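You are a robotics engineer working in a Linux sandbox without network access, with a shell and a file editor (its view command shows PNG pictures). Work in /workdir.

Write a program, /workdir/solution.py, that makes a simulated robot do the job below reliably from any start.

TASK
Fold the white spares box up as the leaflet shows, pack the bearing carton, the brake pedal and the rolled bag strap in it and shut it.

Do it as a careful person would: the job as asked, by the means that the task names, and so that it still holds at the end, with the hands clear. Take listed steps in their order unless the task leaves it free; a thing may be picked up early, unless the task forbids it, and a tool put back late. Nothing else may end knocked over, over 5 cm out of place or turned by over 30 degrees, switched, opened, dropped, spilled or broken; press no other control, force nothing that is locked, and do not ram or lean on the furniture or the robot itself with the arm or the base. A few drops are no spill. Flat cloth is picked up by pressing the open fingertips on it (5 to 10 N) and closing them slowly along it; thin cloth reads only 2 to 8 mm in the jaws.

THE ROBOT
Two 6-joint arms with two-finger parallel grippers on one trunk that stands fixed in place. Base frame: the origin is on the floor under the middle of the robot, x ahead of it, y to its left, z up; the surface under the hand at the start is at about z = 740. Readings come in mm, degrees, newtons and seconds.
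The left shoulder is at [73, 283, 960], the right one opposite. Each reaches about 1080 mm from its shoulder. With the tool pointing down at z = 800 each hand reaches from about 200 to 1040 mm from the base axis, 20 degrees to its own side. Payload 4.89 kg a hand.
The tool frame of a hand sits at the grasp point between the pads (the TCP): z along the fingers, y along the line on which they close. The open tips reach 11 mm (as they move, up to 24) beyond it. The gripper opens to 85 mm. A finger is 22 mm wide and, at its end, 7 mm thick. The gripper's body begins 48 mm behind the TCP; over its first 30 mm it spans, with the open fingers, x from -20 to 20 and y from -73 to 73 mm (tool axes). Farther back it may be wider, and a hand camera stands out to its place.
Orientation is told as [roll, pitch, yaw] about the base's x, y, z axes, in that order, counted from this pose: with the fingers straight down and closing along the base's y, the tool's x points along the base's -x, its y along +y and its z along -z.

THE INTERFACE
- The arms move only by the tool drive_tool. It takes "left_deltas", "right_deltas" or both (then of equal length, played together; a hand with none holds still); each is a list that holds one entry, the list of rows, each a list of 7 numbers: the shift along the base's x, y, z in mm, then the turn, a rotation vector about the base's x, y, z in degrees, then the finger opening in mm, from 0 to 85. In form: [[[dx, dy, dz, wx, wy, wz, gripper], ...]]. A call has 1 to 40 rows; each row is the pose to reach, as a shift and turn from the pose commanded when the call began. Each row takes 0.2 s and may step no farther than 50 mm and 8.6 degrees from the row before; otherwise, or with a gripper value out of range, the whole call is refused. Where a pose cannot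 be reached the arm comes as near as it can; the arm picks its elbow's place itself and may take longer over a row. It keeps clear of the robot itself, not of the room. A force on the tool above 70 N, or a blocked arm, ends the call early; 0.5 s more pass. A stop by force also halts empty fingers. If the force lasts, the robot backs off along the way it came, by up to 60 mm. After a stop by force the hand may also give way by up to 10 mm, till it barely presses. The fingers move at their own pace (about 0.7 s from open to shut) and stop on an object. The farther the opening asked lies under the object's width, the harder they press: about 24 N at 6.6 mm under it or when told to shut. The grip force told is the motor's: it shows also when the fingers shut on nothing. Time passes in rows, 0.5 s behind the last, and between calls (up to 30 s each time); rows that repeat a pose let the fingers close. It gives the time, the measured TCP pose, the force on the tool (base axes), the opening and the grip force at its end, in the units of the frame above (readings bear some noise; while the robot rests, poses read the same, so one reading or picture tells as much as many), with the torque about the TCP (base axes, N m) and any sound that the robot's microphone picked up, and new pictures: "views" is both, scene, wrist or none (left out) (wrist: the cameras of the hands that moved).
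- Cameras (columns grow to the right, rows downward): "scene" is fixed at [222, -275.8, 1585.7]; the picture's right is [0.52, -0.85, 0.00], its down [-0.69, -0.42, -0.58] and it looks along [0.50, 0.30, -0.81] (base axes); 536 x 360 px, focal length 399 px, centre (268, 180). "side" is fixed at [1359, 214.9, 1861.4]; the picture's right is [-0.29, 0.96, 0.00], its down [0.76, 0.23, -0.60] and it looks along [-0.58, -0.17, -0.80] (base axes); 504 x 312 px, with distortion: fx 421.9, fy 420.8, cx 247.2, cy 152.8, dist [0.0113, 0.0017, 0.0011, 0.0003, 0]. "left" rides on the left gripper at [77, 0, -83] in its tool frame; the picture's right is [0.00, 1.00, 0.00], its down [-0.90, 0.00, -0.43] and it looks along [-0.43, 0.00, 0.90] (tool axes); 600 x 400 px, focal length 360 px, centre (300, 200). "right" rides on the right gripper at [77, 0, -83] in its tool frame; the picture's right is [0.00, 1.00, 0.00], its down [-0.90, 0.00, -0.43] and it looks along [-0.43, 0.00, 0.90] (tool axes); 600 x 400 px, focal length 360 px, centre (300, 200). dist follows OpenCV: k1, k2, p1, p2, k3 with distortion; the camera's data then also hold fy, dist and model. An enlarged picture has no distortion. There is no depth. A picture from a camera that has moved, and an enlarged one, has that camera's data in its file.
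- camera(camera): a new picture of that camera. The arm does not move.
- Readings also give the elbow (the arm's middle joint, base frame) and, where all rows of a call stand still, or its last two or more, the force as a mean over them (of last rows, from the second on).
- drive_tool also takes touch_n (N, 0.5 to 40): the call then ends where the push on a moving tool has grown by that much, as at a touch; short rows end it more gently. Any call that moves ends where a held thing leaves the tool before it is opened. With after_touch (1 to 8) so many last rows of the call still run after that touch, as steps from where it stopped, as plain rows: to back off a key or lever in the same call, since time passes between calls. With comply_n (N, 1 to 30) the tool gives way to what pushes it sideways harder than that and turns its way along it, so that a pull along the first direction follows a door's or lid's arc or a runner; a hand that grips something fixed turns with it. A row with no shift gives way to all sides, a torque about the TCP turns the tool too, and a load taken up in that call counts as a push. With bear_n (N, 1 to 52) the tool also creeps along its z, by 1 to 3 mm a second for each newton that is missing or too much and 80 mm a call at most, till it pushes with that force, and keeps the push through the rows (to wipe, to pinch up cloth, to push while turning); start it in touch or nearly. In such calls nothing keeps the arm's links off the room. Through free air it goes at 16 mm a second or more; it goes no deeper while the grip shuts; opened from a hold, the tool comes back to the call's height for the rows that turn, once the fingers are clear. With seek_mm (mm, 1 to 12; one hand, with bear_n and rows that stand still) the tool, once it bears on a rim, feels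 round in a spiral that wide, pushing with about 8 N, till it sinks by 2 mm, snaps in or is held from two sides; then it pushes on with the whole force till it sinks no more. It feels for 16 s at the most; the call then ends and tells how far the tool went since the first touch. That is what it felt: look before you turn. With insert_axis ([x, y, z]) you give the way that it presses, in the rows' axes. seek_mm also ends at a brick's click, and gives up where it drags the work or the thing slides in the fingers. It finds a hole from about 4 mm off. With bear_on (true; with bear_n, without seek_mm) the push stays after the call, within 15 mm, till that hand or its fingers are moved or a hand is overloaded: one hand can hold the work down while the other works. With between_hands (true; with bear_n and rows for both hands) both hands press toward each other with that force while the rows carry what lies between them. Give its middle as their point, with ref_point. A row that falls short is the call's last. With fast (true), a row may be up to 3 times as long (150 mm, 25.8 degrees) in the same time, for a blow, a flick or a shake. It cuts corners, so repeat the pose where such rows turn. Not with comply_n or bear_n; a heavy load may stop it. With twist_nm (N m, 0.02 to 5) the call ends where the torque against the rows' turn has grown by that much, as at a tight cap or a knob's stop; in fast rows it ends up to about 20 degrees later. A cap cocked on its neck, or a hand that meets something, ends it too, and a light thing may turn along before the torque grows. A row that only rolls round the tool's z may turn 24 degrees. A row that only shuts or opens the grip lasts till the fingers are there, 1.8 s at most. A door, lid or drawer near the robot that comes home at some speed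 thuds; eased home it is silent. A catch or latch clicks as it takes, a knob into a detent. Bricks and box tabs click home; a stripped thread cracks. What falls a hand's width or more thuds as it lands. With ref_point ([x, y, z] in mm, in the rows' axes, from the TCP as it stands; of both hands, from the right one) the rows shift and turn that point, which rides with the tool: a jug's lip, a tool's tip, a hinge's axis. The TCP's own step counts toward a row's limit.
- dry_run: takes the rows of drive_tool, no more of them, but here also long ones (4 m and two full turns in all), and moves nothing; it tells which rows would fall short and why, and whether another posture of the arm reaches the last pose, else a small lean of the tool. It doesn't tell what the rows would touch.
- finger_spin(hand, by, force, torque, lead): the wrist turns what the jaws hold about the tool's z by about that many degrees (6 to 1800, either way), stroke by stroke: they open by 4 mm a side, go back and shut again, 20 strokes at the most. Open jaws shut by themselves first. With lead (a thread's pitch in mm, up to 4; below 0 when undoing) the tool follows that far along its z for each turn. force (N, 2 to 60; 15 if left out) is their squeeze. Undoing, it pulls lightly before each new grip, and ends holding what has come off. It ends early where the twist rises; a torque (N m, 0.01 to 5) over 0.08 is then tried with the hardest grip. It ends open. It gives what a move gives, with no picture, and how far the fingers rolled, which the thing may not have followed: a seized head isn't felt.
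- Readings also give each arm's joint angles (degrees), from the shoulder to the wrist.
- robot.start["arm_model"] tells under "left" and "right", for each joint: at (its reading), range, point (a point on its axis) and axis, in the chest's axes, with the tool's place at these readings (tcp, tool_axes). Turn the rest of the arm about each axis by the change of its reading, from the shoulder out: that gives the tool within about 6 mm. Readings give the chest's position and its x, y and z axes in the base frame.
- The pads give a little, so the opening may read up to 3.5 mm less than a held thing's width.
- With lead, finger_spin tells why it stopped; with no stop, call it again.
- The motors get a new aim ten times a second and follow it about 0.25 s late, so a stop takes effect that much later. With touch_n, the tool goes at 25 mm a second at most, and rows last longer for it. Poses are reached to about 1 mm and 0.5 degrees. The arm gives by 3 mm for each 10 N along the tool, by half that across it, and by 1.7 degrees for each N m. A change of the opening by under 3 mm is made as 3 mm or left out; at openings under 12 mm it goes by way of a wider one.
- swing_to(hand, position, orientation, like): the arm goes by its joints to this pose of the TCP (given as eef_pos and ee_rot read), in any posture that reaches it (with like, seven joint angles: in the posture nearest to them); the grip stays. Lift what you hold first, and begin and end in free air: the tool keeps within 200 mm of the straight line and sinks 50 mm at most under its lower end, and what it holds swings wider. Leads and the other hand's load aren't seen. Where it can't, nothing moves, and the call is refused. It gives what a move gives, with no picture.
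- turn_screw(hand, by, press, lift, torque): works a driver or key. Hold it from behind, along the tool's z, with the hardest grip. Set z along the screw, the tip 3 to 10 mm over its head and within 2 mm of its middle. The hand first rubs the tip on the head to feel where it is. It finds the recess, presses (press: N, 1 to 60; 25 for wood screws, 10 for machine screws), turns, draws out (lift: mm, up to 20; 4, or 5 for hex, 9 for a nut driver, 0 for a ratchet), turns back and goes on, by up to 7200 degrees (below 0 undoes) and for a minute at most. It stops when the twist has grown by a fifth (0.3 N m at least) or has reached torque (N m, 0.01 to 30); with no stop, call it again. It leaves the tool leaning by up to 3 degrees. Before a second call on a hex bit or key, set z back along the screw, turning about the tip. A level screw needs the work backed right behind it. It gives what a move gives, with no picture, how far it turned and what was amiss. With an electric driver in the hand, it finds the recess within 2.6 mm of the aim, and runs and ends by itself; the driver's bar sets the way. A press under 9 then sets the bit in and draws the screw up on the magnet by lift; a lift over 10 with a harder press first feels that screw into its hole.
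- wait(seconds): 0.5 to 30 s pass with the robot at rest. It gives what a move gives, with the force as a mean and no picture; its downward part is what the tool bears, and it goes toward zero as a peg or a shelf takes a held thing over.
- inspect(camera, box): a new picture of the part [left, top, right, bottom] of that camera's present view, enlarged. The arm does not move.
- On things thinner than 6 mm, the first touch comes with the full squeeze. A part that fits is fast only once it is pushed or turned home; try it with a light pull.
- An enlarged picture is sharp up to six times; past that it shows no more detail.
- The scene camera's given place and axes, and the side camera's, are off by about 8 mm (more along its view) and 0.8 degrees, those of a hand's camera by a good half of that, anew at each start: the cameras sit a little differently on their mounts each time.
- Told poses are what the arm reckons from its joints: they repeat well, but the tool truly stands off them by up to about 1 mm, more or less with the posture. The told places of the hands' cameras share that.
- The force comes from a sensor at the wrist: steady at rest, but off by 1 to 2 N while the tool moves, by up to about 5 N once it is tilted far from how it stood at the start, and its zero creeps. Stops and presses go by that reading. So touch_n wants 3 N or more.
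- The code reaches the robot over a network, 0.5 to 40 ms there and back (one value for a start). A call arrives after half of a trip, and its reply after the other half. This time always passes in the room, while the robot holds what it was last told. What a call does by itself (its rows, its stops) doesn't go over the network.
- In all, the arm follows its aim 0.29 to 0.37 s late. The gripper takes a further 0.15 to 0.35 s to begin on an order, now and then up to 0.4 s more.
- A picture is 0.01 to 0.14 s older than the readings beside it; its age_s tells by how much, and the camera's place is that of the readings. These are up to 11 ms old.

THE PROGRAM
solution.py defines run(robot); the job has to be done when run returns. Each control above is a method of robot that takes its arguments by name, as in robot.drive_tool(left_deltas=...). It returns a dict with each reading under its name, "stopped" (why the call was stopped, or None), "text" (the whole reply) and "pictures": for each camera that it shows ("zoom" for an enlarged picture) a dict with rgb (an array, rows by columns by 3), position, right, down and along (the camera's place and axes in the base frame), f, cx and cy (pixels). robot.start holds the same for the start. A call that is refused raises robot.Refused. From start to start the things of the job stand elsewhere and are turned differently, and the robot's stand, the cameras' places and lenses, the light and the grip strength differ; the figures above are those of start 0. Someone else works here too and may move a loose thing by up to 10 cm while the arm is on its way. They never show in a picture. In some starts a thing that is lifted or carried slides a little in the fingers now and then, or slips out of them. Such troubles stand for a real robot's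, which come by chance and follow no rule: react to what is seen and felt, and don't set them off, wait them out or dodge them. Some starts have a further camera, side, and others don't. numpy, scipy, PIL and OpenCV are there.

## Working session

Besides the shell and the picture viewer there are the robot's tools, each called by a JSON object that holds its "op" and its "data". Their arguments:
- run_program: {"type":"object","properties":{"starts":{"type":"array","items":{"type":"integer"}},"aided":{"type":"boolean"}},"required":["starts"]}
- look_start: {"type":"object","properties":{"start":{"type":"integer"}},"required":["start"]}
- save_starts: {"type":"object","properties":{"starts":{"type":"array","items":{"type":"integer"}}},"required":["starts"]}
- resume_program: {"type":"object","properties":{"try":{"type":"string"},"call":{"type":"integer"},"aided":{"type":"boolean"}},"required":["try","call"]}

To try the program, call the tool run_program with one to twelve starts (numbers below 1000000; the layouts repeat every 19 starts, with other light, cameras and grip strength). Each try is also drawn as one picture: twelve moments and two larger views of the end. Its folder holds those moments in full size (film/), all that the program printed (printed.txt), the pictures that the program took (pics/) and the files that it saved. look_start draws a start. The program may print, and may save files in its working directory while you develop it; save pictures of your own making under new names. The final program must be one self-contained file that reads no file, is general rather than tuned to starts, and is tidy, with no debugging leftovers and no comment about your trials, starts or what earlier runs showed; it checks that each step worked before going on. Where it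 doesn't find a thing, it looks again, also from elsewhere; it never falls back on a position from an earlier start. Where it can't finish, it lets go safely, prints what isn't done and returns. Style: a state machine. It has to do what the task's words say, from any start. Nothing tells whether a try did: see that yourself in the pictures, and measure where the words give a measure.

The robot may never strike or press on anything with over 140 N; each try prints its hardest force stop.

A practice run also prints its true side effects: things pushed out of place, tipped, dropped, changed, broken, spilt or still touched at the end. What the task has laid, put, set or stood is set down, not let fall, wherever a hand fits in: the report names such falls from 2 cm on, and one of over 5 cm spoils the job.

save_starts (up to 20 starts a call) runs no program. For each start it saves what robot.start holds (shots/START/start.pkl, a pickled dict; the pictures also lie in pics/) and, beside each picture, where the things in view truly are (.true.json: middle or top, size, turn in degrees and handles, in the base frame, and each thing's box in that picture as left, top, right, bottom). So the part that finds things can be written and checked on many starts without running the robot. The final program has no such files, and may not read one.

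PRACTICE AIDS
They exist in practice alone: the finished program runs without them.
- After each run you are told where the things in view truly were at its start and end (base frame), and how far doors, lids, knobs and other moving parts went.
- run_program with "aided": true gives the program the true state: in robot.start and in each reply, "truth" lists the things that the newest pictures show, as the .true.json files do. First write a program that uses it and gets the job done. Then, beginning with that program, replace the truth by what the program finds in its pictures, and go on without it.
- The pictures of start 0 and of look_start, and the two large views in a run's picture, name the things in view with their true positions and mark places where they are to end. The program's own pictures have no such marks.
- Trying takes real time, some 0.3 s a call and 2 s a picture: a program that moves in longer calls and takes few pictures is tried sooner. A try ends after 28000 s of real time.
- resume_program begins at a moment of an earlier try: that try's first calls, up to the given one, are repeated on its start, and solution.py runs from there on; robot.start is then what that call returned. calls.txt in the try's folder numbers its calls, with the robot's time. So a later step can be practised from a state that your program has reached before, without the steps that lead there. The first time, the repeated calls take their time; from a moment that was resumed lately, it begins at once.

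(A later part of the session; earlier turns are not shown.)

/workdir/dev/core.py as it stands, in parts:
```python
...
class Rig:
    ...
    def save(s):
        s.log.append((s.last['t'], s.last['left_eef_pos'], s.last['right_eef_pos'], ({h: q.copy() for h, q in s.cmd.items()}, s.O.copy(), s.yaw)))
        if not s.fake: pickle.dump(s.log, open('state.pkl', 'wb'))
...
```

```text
truly, at the start (base frame, mm): white spares box middle [716.0, 69.0, 742.0], turned 5.0 degrees; bearing carton middle [489.0, -149.0, 749.0], turned -165.0 degrees; white spares box inside top [716.0, 71.0, 743.0], turned 5.0 degrees; brake pedal middle [477.0, 72.0, 748.0], turned 86.0 degrees; rolled bag strap middle [936.0, 68.0, 749.0], turned -122.0 degrees; white spares box left lid wing middle [597.0, 236.0, 742.0], turned to 0.0 degrees (shut 90.0, open 0.0); white spares box left back ear middle [595.0, 148.0, 742.0], turned to 0.0 degrees (shut 90.0, open 0.0); white spares box left side middle [603.0, 59.0, 742.0], turned to -0.0 degrees (shut 90.0, open 0.0); white spares box lid middle [701.0, 242.0, 742.0], turned to 0.1 degrees (shut 90.0, open 0.0); white spares box back wall middle [708.0, 158.0, 742.0], turned to -0.0 degrees (shut 90.0, open 0.0); white spares box lid flap middle [694.0, 321.0, 742.0], turned to -0.0 degrees (shut 90.0, open 0.0); white spares box left front ear middle [611.0, -32.0, 742.0], turned to -0.0 degrees (shut 90.0, open 0.0); white spares box right lid wing middle [804.0, 254.0, 742.0], turned to 0.0 degrees (shut 90.0, open 0.0); white spares box front wall middle [724.0, -19.0, 742.0], turned to -0.1 degrees (shut 90.0, open 0.0); white spares box right back ear middle [822.0, 168.0, 742.0], turned to 0.0 degrees (shut 90.0, open 0.0);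 white spares box inner wall middle [729.0, -71.0, 742.0], turned to 0.0 degrees (shut 90.0, open 0.0)
truly, at the end (base frame, mm): white spares box middle [550.0, 1.0, 741.0], turned -55.0 degrees; bearing carton middle [584.0, -38.0, 752.0], turned -145.0 degrees; white spares box inside top [551.0, 2.0, 743.0], turned -55.0 degrees; brake pedal middle [556.0, 5.0, 751.0], turned 35.0 degrees; rolled bag strap middle [526.0, 47.0, 752.0], turned -118.0 degrees; white spares box right front ear middle [534.0, -87.0, 764.0], turned to 89.6 degrees (shut 90.0, open 0.0); white spares box left side middle [498.0, 77.0, 764.0], turned to 89.7 degrees (shut 90.0, open 0.0); white spares box left lid wing middle [505.0, 74.0, 770.0], turned to 97.5 degrees (shut 90.0, open 0.0); white spares box left back ear middle [564.0, 92.0, 764.0], turned to 89.4 degrees (shut 90.0, open 0.0); white spares box wall top middle [498.0, -35.0, 787.0], turned to 82.8 degrees (shut 90.0, open 0.0)
truly, parts that move: white spares box left lid wing turns from 90 (shut) to 0 (open) degrees: 0 at the start, 0 to 163 on the way, 97.5 at the end; white spares box left back ear turns from 90 (shut) to 0 (open) degrees: 0 at the start, -57.3 to 155.5 on the way, 89.4 at the end; white spares box left side turns from 90 (shut) to 0 (open) degrees: -0 at the start, -0 to 154 on the way, 89.7 at the end; white spares box lid turns from 90 (shut) to 0 (open) degrees: 0.1 at the start, -0.3 to 92.8 on the way, 92.8 at the end; white spares box back wall turns from 90 (shut) to 0 (open) degrees: -0 at the start, -0.9 to 90.6 on the way, 87.2 at the end; white spares box lid flap turns from 90 (shut) to 0 (open) degrees: -0 at the start, -0 to 101 on the way, 86.7 at the end; white spares box left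 front ear turns from 90 (shut) to 0 (open) degrees: -0 at the start, -57.4 to 154.6 on the way, 89.6 at the end; white spares box right lid wing turns from 90 (shut) to 0 (open) degrees: 0 at the start, 0 to 165.8 on the way, 99 at the end
The box is folded, packed and shut.

start 128: the program ran to its end; ended at 1027 s after 416 calls; force stops 0; side effects: none; picture: runs/059_start128/film.png
truly, at the start (base frame, mm): white spares box middle [678.0, 57.0, 741.0], turned -137.0 degrees; bearing carton middle [587.0, -126.0, 749.0], turned -16.0 degrees; white spares box inside top [679.0, 56.0, 743.0], turned -137.0 degrees; brake pedal middle [458.0, -20.0, 748.0], turned 61.0 degrees; rolled bag strap middle [912.0, 106.0, 749.0], turned 23.0 degrees; white spares box left front ear middle [699.0, 202.0, 741.0], turned to -0.0 degrees (shut 90.0, open 0.0); white spares box inner wall middle [582.0, 161.0, 741.0], turned to 0.0 degrees (shut 90.0, open 0.0); white spares box wall top middle [599.0, 142.0, 741.0], turned to -0.0 degrees (shut 90.0, open 0.0); white spares box front wall middle [617.0, 123.0, 741.0], turned to -0.0 degrees (shut 90.0, open 0.0); white spares box left side middle [761.0, 135.0, 741.0], turned to 0.0 degrees (shut 90.0, open 0.0); white spares box right back ear middle [654.0, -85.0, 741.0], turned to 0.0 degrees (shut 90.0, open 0.0); white spares box right lid wing middle [720.0, -142.0, 741.0], turned to 0.0 degrees (shut 90.0, open 0.0); white spares box right front ear middle [531.0, 48.0, 741.0], turned to -0.0 degrees (shut 90.0, open 0.0); white spares box right side middle [594.0, -20.0, 741.0], turned to 0.0 degrees (shut 90.0, open 0.0); white spares box left back ear middle [821.0, 69.0, 741.0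], turned to 0.0 degrees (shut 90.0, open 0.0); white spares box back wall middle [738.0, -8.0, 741.0], turned to -0.0 degrees (shut 90.0, open 0.0)
truly, at the end (base frame, mm): white spares box middle [561.0, -1.0, 741.0], turned -55.0 degrees; bearing carton middle [595.0, -40.0, 752.0], turned 35.0 degrees; white spares box inside top [563.0, 0.0, 743.0], turned -55.0 degrees; brake pedal middle [565.0, 0.0, 751.0], turned 35.0 degrees; rolled bag strap middle [537.0, 42.0, 752.0], turned -2.0 degrees; white spares box right front ear middle [546.0, -90.0, 764.0], turned to 89.6 degrees (shut 90.0, open 0.0); white spares box left side middle [509.0, 73.0, 764.0], turned to 90.0 degrees (shut 90.0, open 0.0); white spares box left lid wing middle [516.0, 70.0, 771.0], turned to 98.4 degrees (shut 90.0, open 0.0); white spares box wall top middle [509.0, -38.0, 787.0], turned to 88.5 degrees (shut 90.0, open 0.0); white spares box left back ear middle [575.0, 89.0, 764.0], turned to 89.4 degrees (shut 90.0, open 0.0); white spares box front wall middle [507.0, -40.0, 764.0], turned to 89.3 degrees (shut 90.0, open 0.0)
truly, parts that move: white spares box left front ear turns from 90 (shut) to 0 (open) degrees: -0 at the start, -70 to 153.5 on the way, 89.6 at the end; white spares box inner wall turns from 90 (shut) to 0 (open) degrees: 0 at the start, -0.2 to 108.2 on the way, 90.5 at the end; white spares box wall top turns from 90 (shut) to 0 (open) degrees: -0 at the start, -0 to 98.3 on the way, 88.5 at the end; white spares box front wall turns from 90 (shut) to 0 (open) degrees: -0 at the start, -0 to 90.7 on the way, 89.3 at the end; white spares box left side turns from 90 (shut) to 0 (open) degrees: 0 at the start, 0 to 158 on the way, 90 at the end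; white spares box right back ear turns from 90 (shut) to 0 (open) degrees: 0 at the start, -68.6 to 151.5 on the way, 89.3 at the end; white spares box right lid wing turns from 90 (shut) to 0 (open) degrees: 0 at the start, 0 to 167.8 on the way, 99.8 at the end; white spares box right front ear turns from 90 (shut) to 0 (open) degrees: -0 at the start, -68.6 to 151.8 on the way, 89.6 at the end
The box is folded, packed and shut.

start 204: the program ran to its end; ended at 1092 s after 437 calls; force stops 0; side effects: none; picture: runs/059_start204/film.png
truly, at the start (base frame, mm): white spares box middle [678.0, 57.0, 741.0], turned -137.0 degrees; bearing carton middle [587.0, -126.0, 749.0], turned -16.0 degrees; white spares box inside top [679.0, 56.0, 743.0], turned -137.0 degrees; brake pedal middle [458.0, -20.0, 748.0], turned 61.0 degrees; rolled bag strap middle [912.0, 106.0, 749.0], turned 23.0 degrees; white spares box inner wall middle [582.0, 161.0, 741.0], turned to 0.0 degrees (shut 90.0, open 0.0); white spares box wall top middle [600.0, 142.0, 741.0], turned to -0.0 degrees (shut 90.0, open 0.0); white spares box right lid wing middle [720.0, -143.0, 741.0], turned to 0.0 degrees (shut 90.0, open 0.0); white spares box front wall middle [617.0, 123.0, 741.0], turned to -0.0 degrees (shut 90.0, open 0.0); white spares box left front ear middle [699.0, 202.0, 741.0], turned to -0.0 degrees (shut 90.0, open 0.0); white spares box right front ear middle [531.0, 47.0, 741.0], turned to -0.0 degrees (shut 90.0, open 0.0); white spares box right back ear middle [654.0, -85.0, 741.0], turned to 0.0 degrees (shut 90.0, open 0.0); white spares box left side middle [762.0, 135.0, 741.0], turned to 0.0 degrees (shut 90.0, open 0.0);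 white spares box lid flap middle [849.0, -129.0, 741.0], turned to 0.0 degrees (shut 90.0, open 0.0); white spares box lid middle [795.0, -70.0, 741.0], turned to -0.0 degrees (shut 90.0, open 0.0); white spares box right side middle [594.0, -20.0, 741.0], turned to 0.0 degrees (shut 90.0, open 0.0)
truly, at the end (base frame, mm): white spares box middle [562.0, -1.0, 741.0], turned -55.0 degrees; bearing carton middle [598.0, -41.0, 752.0], turned 35.0 degrees; white spares box inside top [563.0, 0.0, 743.0], turned -55.0 degrees; brake pedal middle [567.0, 1.0, 751.0], turned 35.0 degrees; rolled bag strap middle [538.0, 43.0, 752.0], turned -3.0 degrees; white spares box right front ear middle [546.0, -89.0, 764.0], turned to 89.6 degrees (shut 90.0, open 0.0); white spares box left side middle [509.0, 74.0, 764.0], turned to 89.9 degrees (shut 90.0, open 0.0); white spares box left lid wing middle [517.0, 71.0, 770.0], turned to 98.1 degrees (shut 90.0, open 0.0); white spares box wall top middle [510.0, -37.0, 787.0], turned to 87.9 degrees (shut 90.0, open 0.0); white spares box left back ear middle [576.0, 90.0, 764.0], turned to 89.4 degrees (shut 90.0, open 0.0)
truly, parts that move: white spares box inner wall turns from 90 (shut) to 0 (open) degrees: 0 at the start, -0.3 to 108.7 on the way, 91.2 at the end; white spares box wall top turns from 90 (shut) to 0 (open) degrees: -0 at the start, -0 to 98.2 on the way, 87.9 at the end; white spares box right lid wing turns from 90 (shut) to 0 (open) degrees: 0 at the start, 0 to 161.8 on the way, 96 at the end; white spares box front wall turns from 90 (shut) to 0 (open) degrees: -0 at the start, -0 to 90.6 on the way, 89.3 at the end; white spares box left front ear turns from 90 (shut) to 0 (open) degrees: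 -0 at the start, -68.1 to 152.9 on the way, 89.6 at the end; white spares box right front ear turns from 90 (shut) to 0 (open) degrees: -0 at the start, -66.2 to 154.6 on the way, 89.6 at the end; white spares box right back ear turns from 90 (shut) to 0 (open) degrees: 0 at the start, -66.2 to 153.2 on the way, 89.3 at the end; white spares box left side turns from 90 (shut) to 0 (open) degrees: 0 at the start, 0 to 157.3 on the way, 89.9 at the end
The box is folded, packed and shut.

start 205: the program ran to its end; ended at 1139 s after 474 calls; force stops 0; side effects: none; picture: runs/059_start205/film.png
truly, at the start (base frame, mm): white spares box middle [671.0, -18.0, 741.0], turned -174.0 degrees; bearing carton middle [550.0, -271.0, 749.0], turned -140.0 degrees; white spares box inside top [671.0, -20.0, 743.0], turned -174.0 degrees; brake pedal middle [500.0, -163.0, 748.0], turned 2.0 degrees; rolled bag strap middle [925.0, -73.0, 749.0], turned -31.0 degrees; white spares box right front ear middle [548.0, 62.0, 741.0], turned to -0.0 degrees (shut 90.0, open 0.0); white spares box inner wall middle [657.0, 122.0, 741.0], turned to 0.0 degrees (shut 90.0, open 0.0); white spares box wall top middle [660.0, 96.0, 741.0], turned to -0.0 degrees (shut 90.0, open 0.0); white spares box front wall middle [662.0, 70.0, 741.0], turned to -0.0 degrees (shut 90.0, open 0.0); white spares box right side middle [557.0, -30.0, 741.0], turned to 0.0 degrees (shut 90.0, open 0.0); white spares box right lid wing middle [585.0, -204.0, 741.0], turned to 0.0 degrees (shut 90.0, open 0.0); white spares box left front ear middle [775.0, 84.0, 741.0], turned to -0.0 degrees (shut 90.0, open 0.0); white spares box lid flap middle [696.0, -270.0,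 741.0], turned to 0.0 degrees (shut 90.0, open 0.0); white spares box right back ear middle [566.0, -118.0, 741.0], turned to 0.0 degrees (shut 90.0, open 0.0); white spares box lid middle [688.0, -191.0, 741.0], turned to -0.0 degrees (shut 90.0, open 0.0); white spares box left side middle [785.0, -7.0, 741.0], turned to 0.0 degrees (shut 90.0, open 0.0)
truly, at the end (base frame, mm): white spares box middle [570.0, -22.0, 741.0], turned -55.0 degrees; bearing carton middle [602.0, -58.0, 752.0], turned 34.0 degrees; white spares box inside top [571.0, -21.0, 743.0], turned -55.0 degrees; brake pedal middle [574.0, -20.0, 751.0], turned 35.0 degrees; rolled bag strap middle [546.0, 23.0, 752.0], turned -27.0 degrees; white spares box right front ear middle [554.0, -110.0, 764.0], turned to 89.6 degrees (shut 90.0, open 0.0); white spares box wall top middle [517.0, -58.0, 787.0], turned to 87.8 degrees (shut 90.0, open 0.0); white spares box front wall middle [515.0, -60.0, 764.0], turned to 89.3 degrees (shut 90.0, open 0.0); white spares box lid flap middle [524.0, -53.0, 771.0], turned to 87.7 degrees (shut 90.0, open 0.0); white spares box inner wall middle [520.0, -56.0, 765.0], turned to 91.3 degrees (shut 90.0, open 0.0); white spares box right side middle [622.0, -97.0, 764.0], turned to 89.1 degrees (shut 90.0, open 0.0); white spares box right lid wing middle [621.0, -89.0, 771.0], turned to 98.2 degrees (shut 90.0, open 0.0)
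truly, parts that move: white spares box right front ear turns from 90 (shut) to 0 (open) degrees: -0 at the start, -68.6 to 153.9 on the way, 89.6 at the end; white spares box inner wall turns from 90 (shut) to 0 (open) degrees: 0 at the start, -0.2 to 108.8 on the way, 91.3 at the end; white spares box wall top turns from 90 (shut) to 0 (open) degrees: -0 at the start, -0.1 to 98.1 on the way, 87.8 at the end; white spares box front wall turns from 90 (shut) to 0 (open) degrees: -0 at the start, -0 to 90.6 on the way, 89.3 at the end; white spares box right side turns from 90 (shut) to 0 (open) degrees: 0 at the start, 0 to 157.5 on the way, 89.1 at the end; white spares box right lid wing turns from 90 (shut) to 0 (open) degrees: 0 at the start, 0 to 165.1 on the way, 98.2 at the end; white spares box left front ear turns from 90 (shut) to 0 (open) degrees: -0 at the start, -68.1 to 152.4 on the way, 89.6 at the end; white spares box lid flap turns from 90 (shut) to 0 (open) degrees: 0 at the start, 0 to 105 on the way, 87.7 at the end
The box is folded, packed and shut.

start 206: the program ran to its end; ended at 1101 s after 444 calls; force stops 0; side effects: none; picture: runs/059_start206/film.png
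truly, at the start (base frame, mm): white spares box middle [622.0, 74.0, 741.0], turned -146.0 degrees; bearing carton middle [401.0, -23.0, 749.0], turned -152.0 degrees; white spares box inside top [623.0, 72.0, 743.0], turned -146.0 degrees; brake pedal middle [552.0, -164.0, 748.0], turned -157.0 degrees; rolled bag strap middle [867.0, 133.0, 749.0], turned 163.0 degrees; white spares box right lid wing middle [633.0, -130.0, 741.0], turned to 0.0 degrees (shut 90.0, open 0.0); white spares box right back ear middle [576.0, -63.0, 741.0], turned to 0.0 degrees (shut 90.0, open 0.0); white spares box lid flap middle [762.0, -137.0, 741.0], turned to 0.0 degrees (shut 90.0, open 0.0); white spares box lid middle [718.0, -70.0, 741.0], turned to -0.0 degrees (shut 90.0, open 0.0); white spares box left front ear middle [666.0, 213.0, 741.0], turned to -0.0 degrees (shut 90.0, open 0.0); box leaflet middle [886.0, -273.0, 873.0], turned -135.0 degrees; white spares box back wall middle [672.0, 0.0, 741.0], turned to -0.0 degrees (shut 90.0, open 0.0); white spares box right side middle [527.0, 11.0, 741.0], turned to 0.0 degrees (shut 90.0, open 0.0); white spares box inner wall middle [544.0, 191.0, 741.0], turned to 0.0 degrees (shut 90.0, open 0.0); white spares box wall top middle [558.0, 170.0, 741.0], turned to -0.0 degrees (shut 90.0, open 0.0); white spares box left side middle [717.0, 137.0, 741.0], turned to 0.0 degrees (shut 90.0, open 0.0)
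truly, at the end (base frame, mm): white spares box middle [558.0, -2.0, 741.0], turned -54.0 degrees; bearing carton middle [594.0, -40.0, 752.0], turned -145.0 degrees; white spares box inside top [559.0, -1.0, 743.0], turned -54.0 degrees; brake pedal middle [565.0, 1.0, 751.0], turned -146.0 degrees; rolled bag strap middle [535.0, 44.0, 752.0], turned 169.0 degrees; white spares box right front ear middle [543.0, -90.0, 764.0], turned to 89.6 degrees (shut 90.0, open 0.0); white spares box left lid wing middle [512.0, 69.0, 771.0], turned to 98.7 degrees (shut 90.0, open 0.0); white spares box left side middle [505.0, 73.0, 764.0], turned to 90.0 degrees (shut 90.0, open 0.0); white spares box wall top middle [506.0, -39.0, 787.0], turned to 90.3 degrees (shut 90.0, open 0.0); white spares box left back ear middle [571.0, 89.0, 764.0], turned to 89.4 degrees (shut 90.0, open 0.0); white spares box front wall middle [504.0, -41.0, 764.0], turned to 89.3 degrees (shut 90.0, open 0.0)
truly, parts that move: white spares box right lid wing turns from 90 (shut) to 0 (open) degrees: 0 at the start, 0 to 163.1 on the way, 97.3 at the end; white spares box right back ear turns from 90 (shut) to 0 (open) degrees: 0 at the start, -69.2 to 153.8 on the way, 89.3 at the end; white spares box lid flap turns from 90 (shut) to 0 (open) degrees: 0 at the start, 0 to 102.4 on the way, 87.2 at the end; white spares box lid turns from 90 (shut) to 0 (open) degrees: -0 at the start, -0.2 to 92.2 on the way, 92.2 at the end; white spares box left front ear turns from 90 (shut) to 0 (open) degrees: -0 at the start, -68.4 to 151.7 on the way, 89.6 at the end; white spares box back wall turns from 90 (shut) to 0 (open) degrees: -0 at the start, -0.9 to 90.6 on the way, 87.2 at the end; white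 spares box right side turns from 90 (shut) to 0 (open) degrees: 0 at the start, 0 to 157.7 on the way, 89.4 at the end; white spares box inner wall turns from 90 (shut) to 0 (open) degrees: 0 at the start, -0.1 to 108.4 on the way, 88.8 at the end
The box is folded, packed and shut.

start 207: the program ran to its end; ended at 1107 s after 458 calls; force stops 0; side effects: none; picture: runs/059_start207/film.png
truly, at the start (base frame, mm): white spares box middle [570.0, 64.0, 741.0], turned -112.0 degrees; bearing carton middle [683.0, -188.0, 749.0], turned 136.0 degrees; white spares box inside top [571.0, 64.0, 743.0], turned -112.0 degrees; brake pedal middle [497.0, -84.0, 749.0], turned 48.0 degrees; rolled bag strap middle [883.0, -22.0, 749.0], turned -46.0 degrees; white spares box left side middle [612.0, 170.0, 741.0], turned to 0.0 degrees (shut 90.0, open 0.0); white spares box left back ear middle [694.0, 137.0, 741.0], turned to 0.0 degrees (shut 90.0, open 0.0); white spares box left front ear middle [527.0, 204.0, 741.0], turned to -0.0 degrees (shut 90.0, open 0.0); white spares box right back ear middle [610.0, -74.0, 741.0], turned to 0.0 degrees (shut 90.0, open 0.0); white spares box left lid wing middle [772.0, 95.0, 741.0], turned to 0.0 degrees (shut 90.0, open 0.0); white spares box right lid wing middle [694.0, -97.0, 741.0], turned to 0.0 degrees (shut 90.0, open 0.0); white spares box back wall middle [653.0, 31.0, 741.0], turned to -0.0 degrees (shut 90.0, open 0.0); white spares box front wall middle [487.0, 98.0, 741.0], turned to -0.0 degrees (shut 90.0, open 0.0); white spares box wall top middle [463.0, 107.0, 741.0], turned to 0.0 degrees (shut 90.0, open 0.0); white spares box right side middle [527.0, -42.0, 741.0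], turned to -0.0 degrees (shut 90.0, open 0.0); white spares box inner wall middle [439.0, 117.0, 741.0], turned to 0.0 degrees (shut 90.0, open 0.0)
truly, at the end (base frame, mm): white spares box middle [560.0, -1.0, 741.0], turned -56.0 degrees; bearing carton middle [593.0, -40.0, 752.0], turned -146.0 degrees; white spares box inside top [561.0, 0.0, 743.0], turned -56.0 degrees; brake pedal middle [563.0, 1.0, 751.0], turned 34.0 degrees; rolled bag strap middle [535.0, 45.0, 752.0], turned -41.0 degrees; white spares box right front ear middle [543.0, -89.0, 764.0], turned to 89.6 degrees (shut 90.0, open 0.0); white spares box left side middle [508.0, 75.0, 764.0], turned to 89.8 degrees (shut 90.0, open 0.0); white spares box left lid wing middle [516.0, 71.0, 771.0], turned to 98.6 degrees (shut 90.0, open 0.0); white spares box wall top middle [507.0, -37.0, 787.0], turned to 84.6 degrees (shut 90.0, open 0.0); white spares box left back ear middle [575.0, 90.0, 764.0], turned to 89.4 degrees (shut 90.0, open 0.0)
truly, parts that move: white spares box left side turns from 90 (shut) to 0 (open) degrees: 0 at the start, 0 to 156.4 on the way, 89.8 at the end; white spares box left back ear turns from 90 (shut) to 0 (open) degrees: 0 at the start, -65 to 154.7 on the way, 89.4 at the end; white spares box left front ear turns from 90 (shut) to 0 (open) degrees: -0 at the start, -65.1 to 153.1 on the way, 89.6 at the end; white spares box right back ear turns from 90 (shut) to 0 (open) degrees: 0 at the start, -70.5 to 152.1 on the way, 89.3 at the end; white spares box left lid wing turns from 90 (shut) to 0 (open) degrees: 0 at the start, 0 to 165.4 on the way, 98.6 at the end; white spares box right lid wing turns from 90 (shut) to 0 (open) degrees: 0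 at the start, 0 to 166.7 on the way, 99.2 at the end; white spares box back wall turns from 90 (shut) to 0 (open) degrees: -0 at the start, -1 to 90.6 on the way, 87.1 at the end; white spares box front wall turns from 90 (shut) to 0 (open) degrees: -0 at the start, -0 to 90.6 on the way, 89.4 at the end
The box is folded, packed and shut.
```

```bash
cd /workdir; cat dev/rehearse.py; ls dev
```

```text
"""kinematic rehearsal of src/ on the 19 layouts (n<19) or perturbed ones (n>=19): no vision, no contact"""
exec(open('/workdir/dev/vlib.py').read())
cv2.setNumThreads(1)
L=pickle.load(open('/workdir/tmp/layouts.pkl','rb'))
for f in sorted(glob.glob('/workdir/runs/0[34]*/layout.pkl')): L[int(f.split('start')[1].split('/')[0])%19]=pickle.load(open(f,'rb'))
class FakeArms(Arms):
    def __init__(s,robot): s.aims={h:OVERVIEWS[-1][h].copy() for h in HANDS}; s.t=0; s.worst=[1e9,1e9,1e9]; s.open={h:0 for h in HANDS}; s.tag=''; s.where=['']*3
    def pose(s,h): return s.aims[h].copy()
    def opening(s,h): return s.open[h]
    def force(s,h): return Z*20*(s.tag=='seat_front' and s.aims[h][2]<785)
    def wait(s,t): s.t+=t
    def go(s,paths,step=30,swing=7,settle=0,touch=None,carrying=False):
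        rows=in_rows({h:[s.aims[h],*p] for h,p in paths.items()},step,swing); s.t+=.2*(len(rows)+settle)+.5
        s.check(rows)
        for r in rows:
            for h,q in r.items():
                assert CAMERA_RANGE[h][0]-6<=q[3]<=CAMERA_RANGE[h][1]+6,(h,q)
                assert length(tcp(q)-tcp(s.aims[h]))<50
            s.aims.update(r)
            v=(min(reach_left(h,q) for h,q in r.items()),gap(*(arm_balls(h,q) for h,q in s.aims.items())),min(s.table.ball_room(arm_balls(h,q)) for h,q in r.items()))
            for i in range(3):
                if v[i]<s.worst[i]:
                    s.worst[i]=v[i]; f=sys._getframe(1)
                    while f.f_code.co_filename[-6:]!='job.py' and f.f_back: f=f.f_back
                    s.where[i]=f'{s.tag}:{f.f_lineno}'
        return False
Arms=FakeArms
fit_box=lambda v,b,**k:b; support=lambda v,b:1; card_colour=lambda v,b:0
class Fake(Job):
    def look(s,h): s.arms.t+=.6
    def locate(s,h,q,creases=(),shapes=({},)): s.travel(h,placed(s.box.place,q)); s.box=s.box.but({} if shapes[0] is FLAT_FRONT else shapes[0]); s.look(h); return "view"
    def sight(s,sp,v,radius=0): return s.arms.tag!='check_shut'
    def survey(s):
        for h in HANDS: s.rest(OTHER[h]); n=len(s.calibrate(h,[])); s.moves+=[f'cal{n}']*(n<4)
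        s.rest(*HANDS); s.site=choose_site(s.table); return 'first_side'
    def hold(s,hand,q,press=18):
        s.approach(hand,q,height=max(HOVER-25,q[2]+60)); s.move(hand,[q]); s.arms.t+=6
    def lift_edge(s,hand,hinge,camera,top=85,lean=0,preload=0):
        s.move(hand,[hinge.at_edge(camera,hinge.depth+7)]+[hinge.at_edge(camera,hinge.depth,a,lean*a/top) for a in range(0,top+1,5)]); s.arms.t+=5; return True
    def pinch(s,h,q): s.arms.open[h]=3; Job.pinch(s,h,q)
    def lock_front(s): s.arms.open['right']=9; Job.lock_front(s)
    def grasp(s,hand,q,width): s.arms.open[hand]=width; return Job.grasp(s,hand,q,width)
    def take(s,hand,spare,width,start,end):
        s.arms.open[hand]=width; p=low_way(hand,shifted(start,opening=0),shifted(end,opening=0),s.obstacles(spare),36,8)
        s.moves.append('%s%s%s(%d,%d)h%d'%(spare.name.split()[-1][0],hand[0].upper(),'l%d'%length(start[4:6]) if length(start[4:6])>1 else '',*end[:2],max(q[2] for q in p)-740)); Job.take(s,hand,spare,width,start,end)
    def find_box(s): pass
def layout(n):
    T=Table.__new__(Table); T.__dict__=dict(L[n%19][0]); box=L[n%19][1].copy(); sp={s:L[n%19][2][s.name].copy() for s in SPARES}
    if n<19: return T,box,sp
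    rng=np.random.default_rng(n); a=rng.uniform(-4,4); c=vec(*rng.uniform(-35,35,2),a)
    mv=lambda p: vec(*put(c,vec(p[0],p[1],0))[:2],p[2]+a); back=seen_from(c,MAP_POINTS)
    T.to_edge,T.to_things=(map_value(np.float32(m),back) for m in (T.to_edge,T.to_things))
    box=mv(box); sp={s:mv(p) for s,p in sp.items()}; mid=put(box,BLANK_MIDDLE)
    for _ in range(200):
        m=vec(*(mid[:2]+rng.uniform(-45,45,2)),box[2]+rng.uniform(-18,18)); b=vec(*put(m,-BLANK_MIDDLE)[:2],m[2]); P=Box(b).points('corners')
        if T.edge_room(P).min()>0 and T.free_room(P).min()>8: box=b; break
    done={}
    for s,p in sp.items():
        for _ in range(300):
            q=p+vec(*rng.uniform(-60,60,2),rng.uniform(-180,180)); x=put(q,np.zeros(3)); near=length(Box(box).points('face')[:,:2]-x[:2]).min()
            if T.edge_room(x)>45 and T.free_room(x)>50 and all(length(q[:2]-o[:2])>70 for o in done.values()) and q[0]<1070 and (near>35 or rng.random()<.1): p=q; break
        done[s]=p
    return T,box,done
def rehearse(n,state='survey',until='done',quiet=False):
    j=Fake(None); j.table,box,j.spares=layout(n); j.arms.table=j.table; j.moves=[]; j.box=Box(box); t=time.time(); err=''; k=0
    while state!=until and k<28:
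        j.arms.tag=state; k+=1
        if state=='drag': j.moves.append('DRAG')
        try: state=getattr(j,state)()
        except (Trouble,AssertionError) as e:
            import traceback; err=f'FAIL {state}: {e} '+','.join(f'{f.name}:{f.lineno}' for f in traceback.extract_tb(e.__traceback__)[1:-2]); break
    else: err='FAIL loop'*(k>=28)
    quiet or print(n,box.round(),j.site is not None and j.site[:2],'t%.0f cpu%.0f'%(j.arms.t,time.time()-t),*['%s%.0f@%s'%x for x in zip('RGT',j.arms.worst,j.arms.where)],*j.moves,err,flush=True)
    return j
if __name__=='__main__':
    for n in ([int(a) for a in sys.argv[1:]] or range(19)): rehearse(n)
bench.py
bench2.py
bench3.py
build.sh
core.py
e1.py
e2.py
e3.py
e4.py
e5.py
e6.py
e7.py
ed.py
fake.py
hook_at.py
hook_drop.py
hook_faults.py
last.sh
maps.py
mk.sh
mont.py
old
ops.py
overlay.py
reh.sh
rehearse.py
s1.py
sum.py
t1.py
t2.py
t3.py
t4.py
t5.py
t6.py
tr.py
util.py
vlib.py
```

```bash
cd /workdir; ls; wc -l solution.py; cmp solution.py tmp/solution_059.py && echo same; ls runs 2>/dev/null | tail; cat dev/reh.sh
```

```text
dev
pics
runs
shots
solution.py
src
start0
tmp
1871 solution.py
same
059_start114
059_start115
059_start116
059_start117
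059_start118
059_start128
059_start204
059_start205
059_start206
059_start207
#!/bin/bash
# reh.sh first last -> tmp/r.txt
cd /workdir; export OMP_NUM_THREADS=1 OPENBLAS_NUM_THREADS=1
python3 dev/rehearse.py $(seq $1 2 $2) > tmp/r1.txt 2>&1 & python3 dev/rehearse.py $(seq $(($1+1)) 2 $2) > tmp/r2.txt 2>&1; wait; cat tmp/r1.txt tmp/r2.txt | sed 's/wings_and_flap/wf/g' | sort -n > tmp/r.txt
```

```bash
cd /workdir; ls runs/059_start112; ls runs/059_start112/film | tail -5; ls runs/059_start112/pics | tail -4
python3 - <<'E'
import glob
from PIL import Image, ImageDraw
ds=sorted(glob.glob('runs/059_start*'))
W,H=450,300
im=Image.new('RGB',(W*4,H*3))
for i,d in enumerate(ds):
    f=sorted(glob.glob(d+'/pics/*left.png'))[-1]
    t=Image.open(f).convert('RGB').resize((W,H))
    ImageDraw.Draw(t).text((4,4),d.split('/')[-1],fill=(255,0,0))
    im.paste(t,((i%4)*W,(i//4)*H))
im.save('tmp/end059.png')
E
for d in runs/059_start*; do echo $d: $(tail -1 $d/printed.txt); done
```

```text
calls.txt
film
film.png
pics
printed.txt
solution.py
07_415s.png
08_582s.png
09_752s.png
10_1011s.png
11_1094s.png
464_right.json
464_right.png
496_left.json
496_left.png
runs/059_start112: The box is folded, packed and shut.
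runs/059_start113: The box is folded, packed and shut.
runs/059_start114: The box is folded, packed and shut.
runs/059_start115: The box is folded, packed and shut.
runs/059_start116: The box is folded, packed and shut.
runs/059_start117: The box is folded, packed and shut.
runs/059_start118: The box is folded, packed and shut.
runs/059_start128: The box is folded, packed and shut.
runs/059_start204: The box is folded, packed and shut.
runs/059_start205: The box is folded, packed and shut.
runs/059_start206: The box is folded, packed and shut.
runs/059_start207: The box is folded, packed and shut.
```

```bash
cd /workdir; timeout 570 dev/reh.sh 19 76; grep -c . tmp/r.txt; grep -E "FAIL|DRAG|Error|Trace" tmp/r.txt | cut -c1-300
```

```text
58
```

View /workdir/tmp/end059.png

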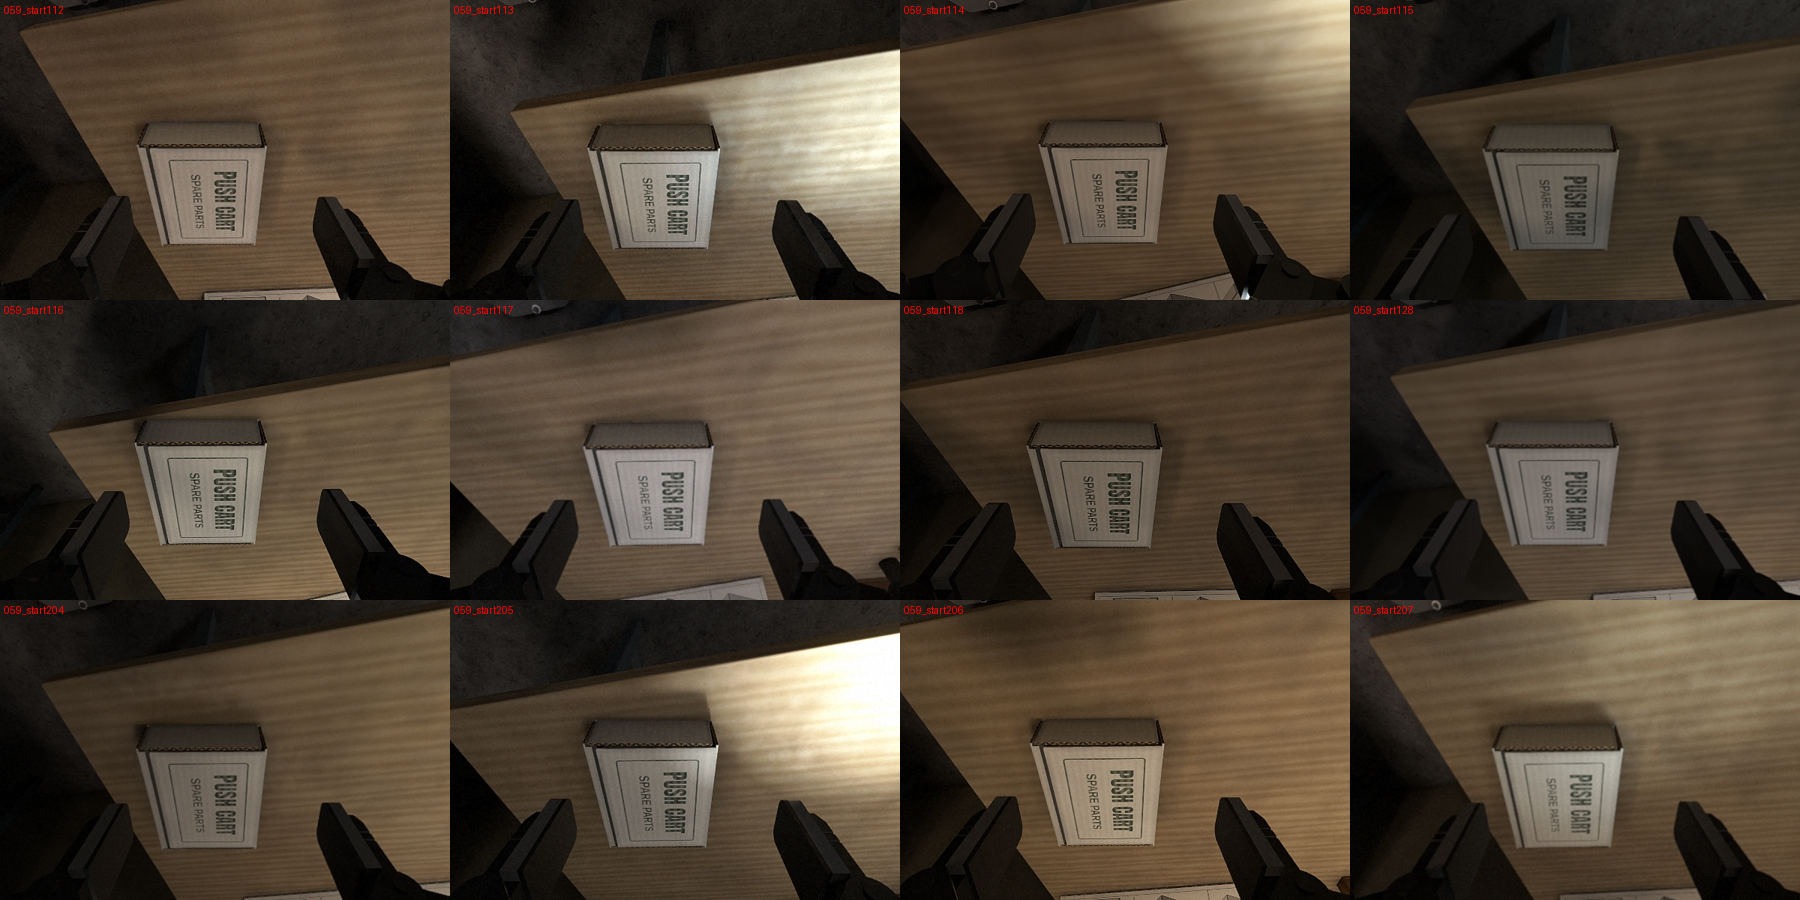

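```bash
cd /workdir; head -5 tmp/r.txt | cut -c1-260; echo; cmp solution.py tmp/solution_059.py && cmp solution.py runs/059_start112/solution.py && echo "same as tried"; grep -nE "^(import|from) " solution.py; echo ---; grep -nE "open\(|imread|imwrite|np\.load|np\.save|pickle|truth|os\.|DEBUG|TODO|VERBOSE" solution.py; echo ---; grep -niE "trial|earlier run|start [0-9]|run [0-9]|practice" solution.py; echo ---; grep -n "print(" solution.py; sed -n 1,30p solution.py; tail -75 solution.py
```

```text
19 [636. -38.   9.] [570.   0.] t881 cpu19 R21@pack:365 G14@shut:438 T3@gather:289 pR(688,-352)h31 cR(856,-52)h22 sL(760,-136)h22 cR(676,-124)h30 pR(573,1)h59 cL(602,-39)h60 sL(544,43)h60 
20 [ 739.   23. -141.] [580. -30.] t878 cpu19 R25@wf:318 G14@shut:438 T6@first_side:74 pL(652,-232)h22 cR(712,-292)h29 sRl28(797,-303)h22 pL(583,-28)h59 cR(612,-69)h60 sR(554,13)h60 
21 [824. -66.   1.] [580. -30.] t913 cpu19 R24@gather:289 G14@shut:438 T30@pack:365 pL(808,284)h22 cLl15(976,223)h22 pL(724,-136)h22 cLl14(796,-184)h22 sLl38(868,-233)h22 pL(583,-28)h60 cR(612,-69)h59 sR(554,13)h58 
22 [ 585.   10. -131.] [560.   0.] t843 cpu18 R43@survey:76 G14@shut:438 T23@wf:321 sL(568,-244)h22 pL(436,-244)h22 pL(563,1)h60 cL(592,-39)h59 sL(534,43)h60 
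23 [774.  20.  18.] [570.   0.] t905 cpu20 R13@gather:289 G14@shut:438 T28@pack:365 pL(640,-244)h22 cLl15(964,103)h22 sLl37(1000,18)h22 cLl14(760,-136)h22 sLl28(676,-125)h29 pL(573,1)h60 cL(602,-39)h60 sL(544,43)h59 

same as tried
5:import itertools
6:import re
8:import cv2
9:import numpy as np
10:from scipy import ndimage
11:from scipy.spatial.transform import Rotation
---
---
474:        trial = box.but(place=(*box.place[:2], yaw))
475:        numbers, pixels, normals, _ = white_edges(view, trial, 6)
477:        depth = length(trial.points()[numbers[some]] - view.eye)[:, None]
---
596:def footprint(points, margin=0):
645:        loose = np.any([footprint(box.points("corners"), 12)]
646:                       + [footprint(put(place, spare.solid), 28) for spare, place in spares.items()], 0)
1330:        zone = zone | footprint(put(self.site, self.work_area), 60) | footprint(self.box.points("corners"), 44)
1419:        return np.any([footprint(put(place, outline), 50) for place in places], 0)
1432:        self.clear(self.swept(slide[3]) | footprint(put(self.box.place, WORK_AREA), 60))
1472:        self.clear(footprint(put(self.site, self.work_area), 50))
1822:                self.clear(footprint(put(self.box.place, self.work_area), 35))
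1862:            print(f"Trouble while {STILL_TO_DO[state]}: {trouble}.")
1865:        print("The box is folded, packed and shut.")
1870:        print(f"Trouble while letting go: {trouble}.")
1871:    print(f"Not done: {STILL_TO_DO[state]} and all that follows.")
"""Folds the white spares box as its leaflet shows, packs the three spares in it and shuts it.

Lengths are in mm, angles in degrees and forces in N. Everything is found with the two hand cameras.
"""
import itertools
import re

import cv2
import numpy as np
from scipy import ndimage
from scipy.spatial.transform import Rotation

TABLE_Z = 740.0
HANDS = ("left", "right")
OTHER = {"left": "right", "right": "left"}
X, Y, Z = np.eye(3)


class Trouble(Exception):
    """A step did not go as it should."""


# ---------------------------------------------------------------- geometry

def vec(*values):
    return np.array(values, float)


def sin(angle):
    return np.sin(np.radians(angle))
        if any(self.sight(spare, [view], 30) for spare in SPARES):
            self.box = self.box.but(SPRUNG_LID)
        ajar = 180 - self.box.folds["back wall"] - self.box.folds["lid"]
        return "done" if ajar < 6 else "press_lid" if ajar < 25 else "shut"

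    def press_lid(self):
        """Presses home a lid whose flap is tucked in but part way."""
        self.travel("right", placed(self.box.place, at_height(on_lid(12), HOVER)))
        self.lower_lid([on_lid(ajar) for ajar in (25, 18, 12, 6, 1)])
        return "check_shut"

    def recover(self):
        """After trouble: lets go, and finds the box and the spares anew."""
        self.let_go()
        if self.site is not None:
            self.rest(*HANDS)
            self.find_box()
            views = self.overview(0)
            for spare in SPARES:
                self.sight(spare, views)
            self.rest(*HANDS)
            sides_up = min(self.box.folds[side.name] for side in SIDES.values()) > 70
            if sides_up and self.box.lying == "base" and self.box.folds["lid"] < 15 and not self.at_site():
                self.slide()
            if sides_up and self.box.folds["right wing"] < WING_STANDS:
                self.clear(footprint(put(self.box.place, self.work_area), 35))


STILL_TO_DO = {
    "survey": "finding the box and the spares",
    "first_side": "folding the sides",
    "drag": "folding the sides",
    "slide": "folding the second side",
    "second_side": "folding the second side",
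    "ears": "folding the ears",
    "crease_top": "folding the front wall",
    "raise_front": "folding the front wall",
    "roll_front": "folding the front wall",
    "check_front": "folding the front wall",
    "seat_front": "folding the front wall",
    "gather": "bringing the spares near",
    "back_wall": "folding the back wall",
    "wings_and_flap": "folding the lid's wings and flap",
    "stand_up": "standing the box on its base",
    "pack": "packing the spares",
    "draw_clear": "packing the spares",
    "shut": "shutting the lid",
    "press_lid": "shutting the lid",
    "check_shut": "shutting the lid",
}
AFTER_TROUBLE = {**dict.fromkeys(("crease_top", "raise_front", "roll_front", "seat_front"), "check_front"),
                 "pack": "draw_clear", "shut": "check_shut", "press_lid": "check_shut"}
MOST_ATTEMPTS = 8


def run(robot):
    job, state = Job(robot), "survey"
    attempts, troubled = dict.fromkeys(STILL_TO_DO, 0), False
    while state != "done" and attempts[state] < MOST_ATTEMPTS:
        attempts[state] += 1
        try:
            if troubled:
                job.recover()
            state, troubled = getattr(job, state)(), False
        except (Trouble, robot.Refused) as trouble:
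            print(f"Trouble while {STILL_TO_DO[state]}: {trouble}.")
            state, troubled = AFTER_TROUBLE.get(state, state), True
    if state == "done":
        print("The box is folded, packed and shut.")
        return
    try:
        job.let_go()
    except (Trouble, robot.Refused) as trouble:
        print(f"Trouble while letting go: {trouble}.")
    print(f"Not done: {STILL_TO_DO[state]} and all that follows.")
```

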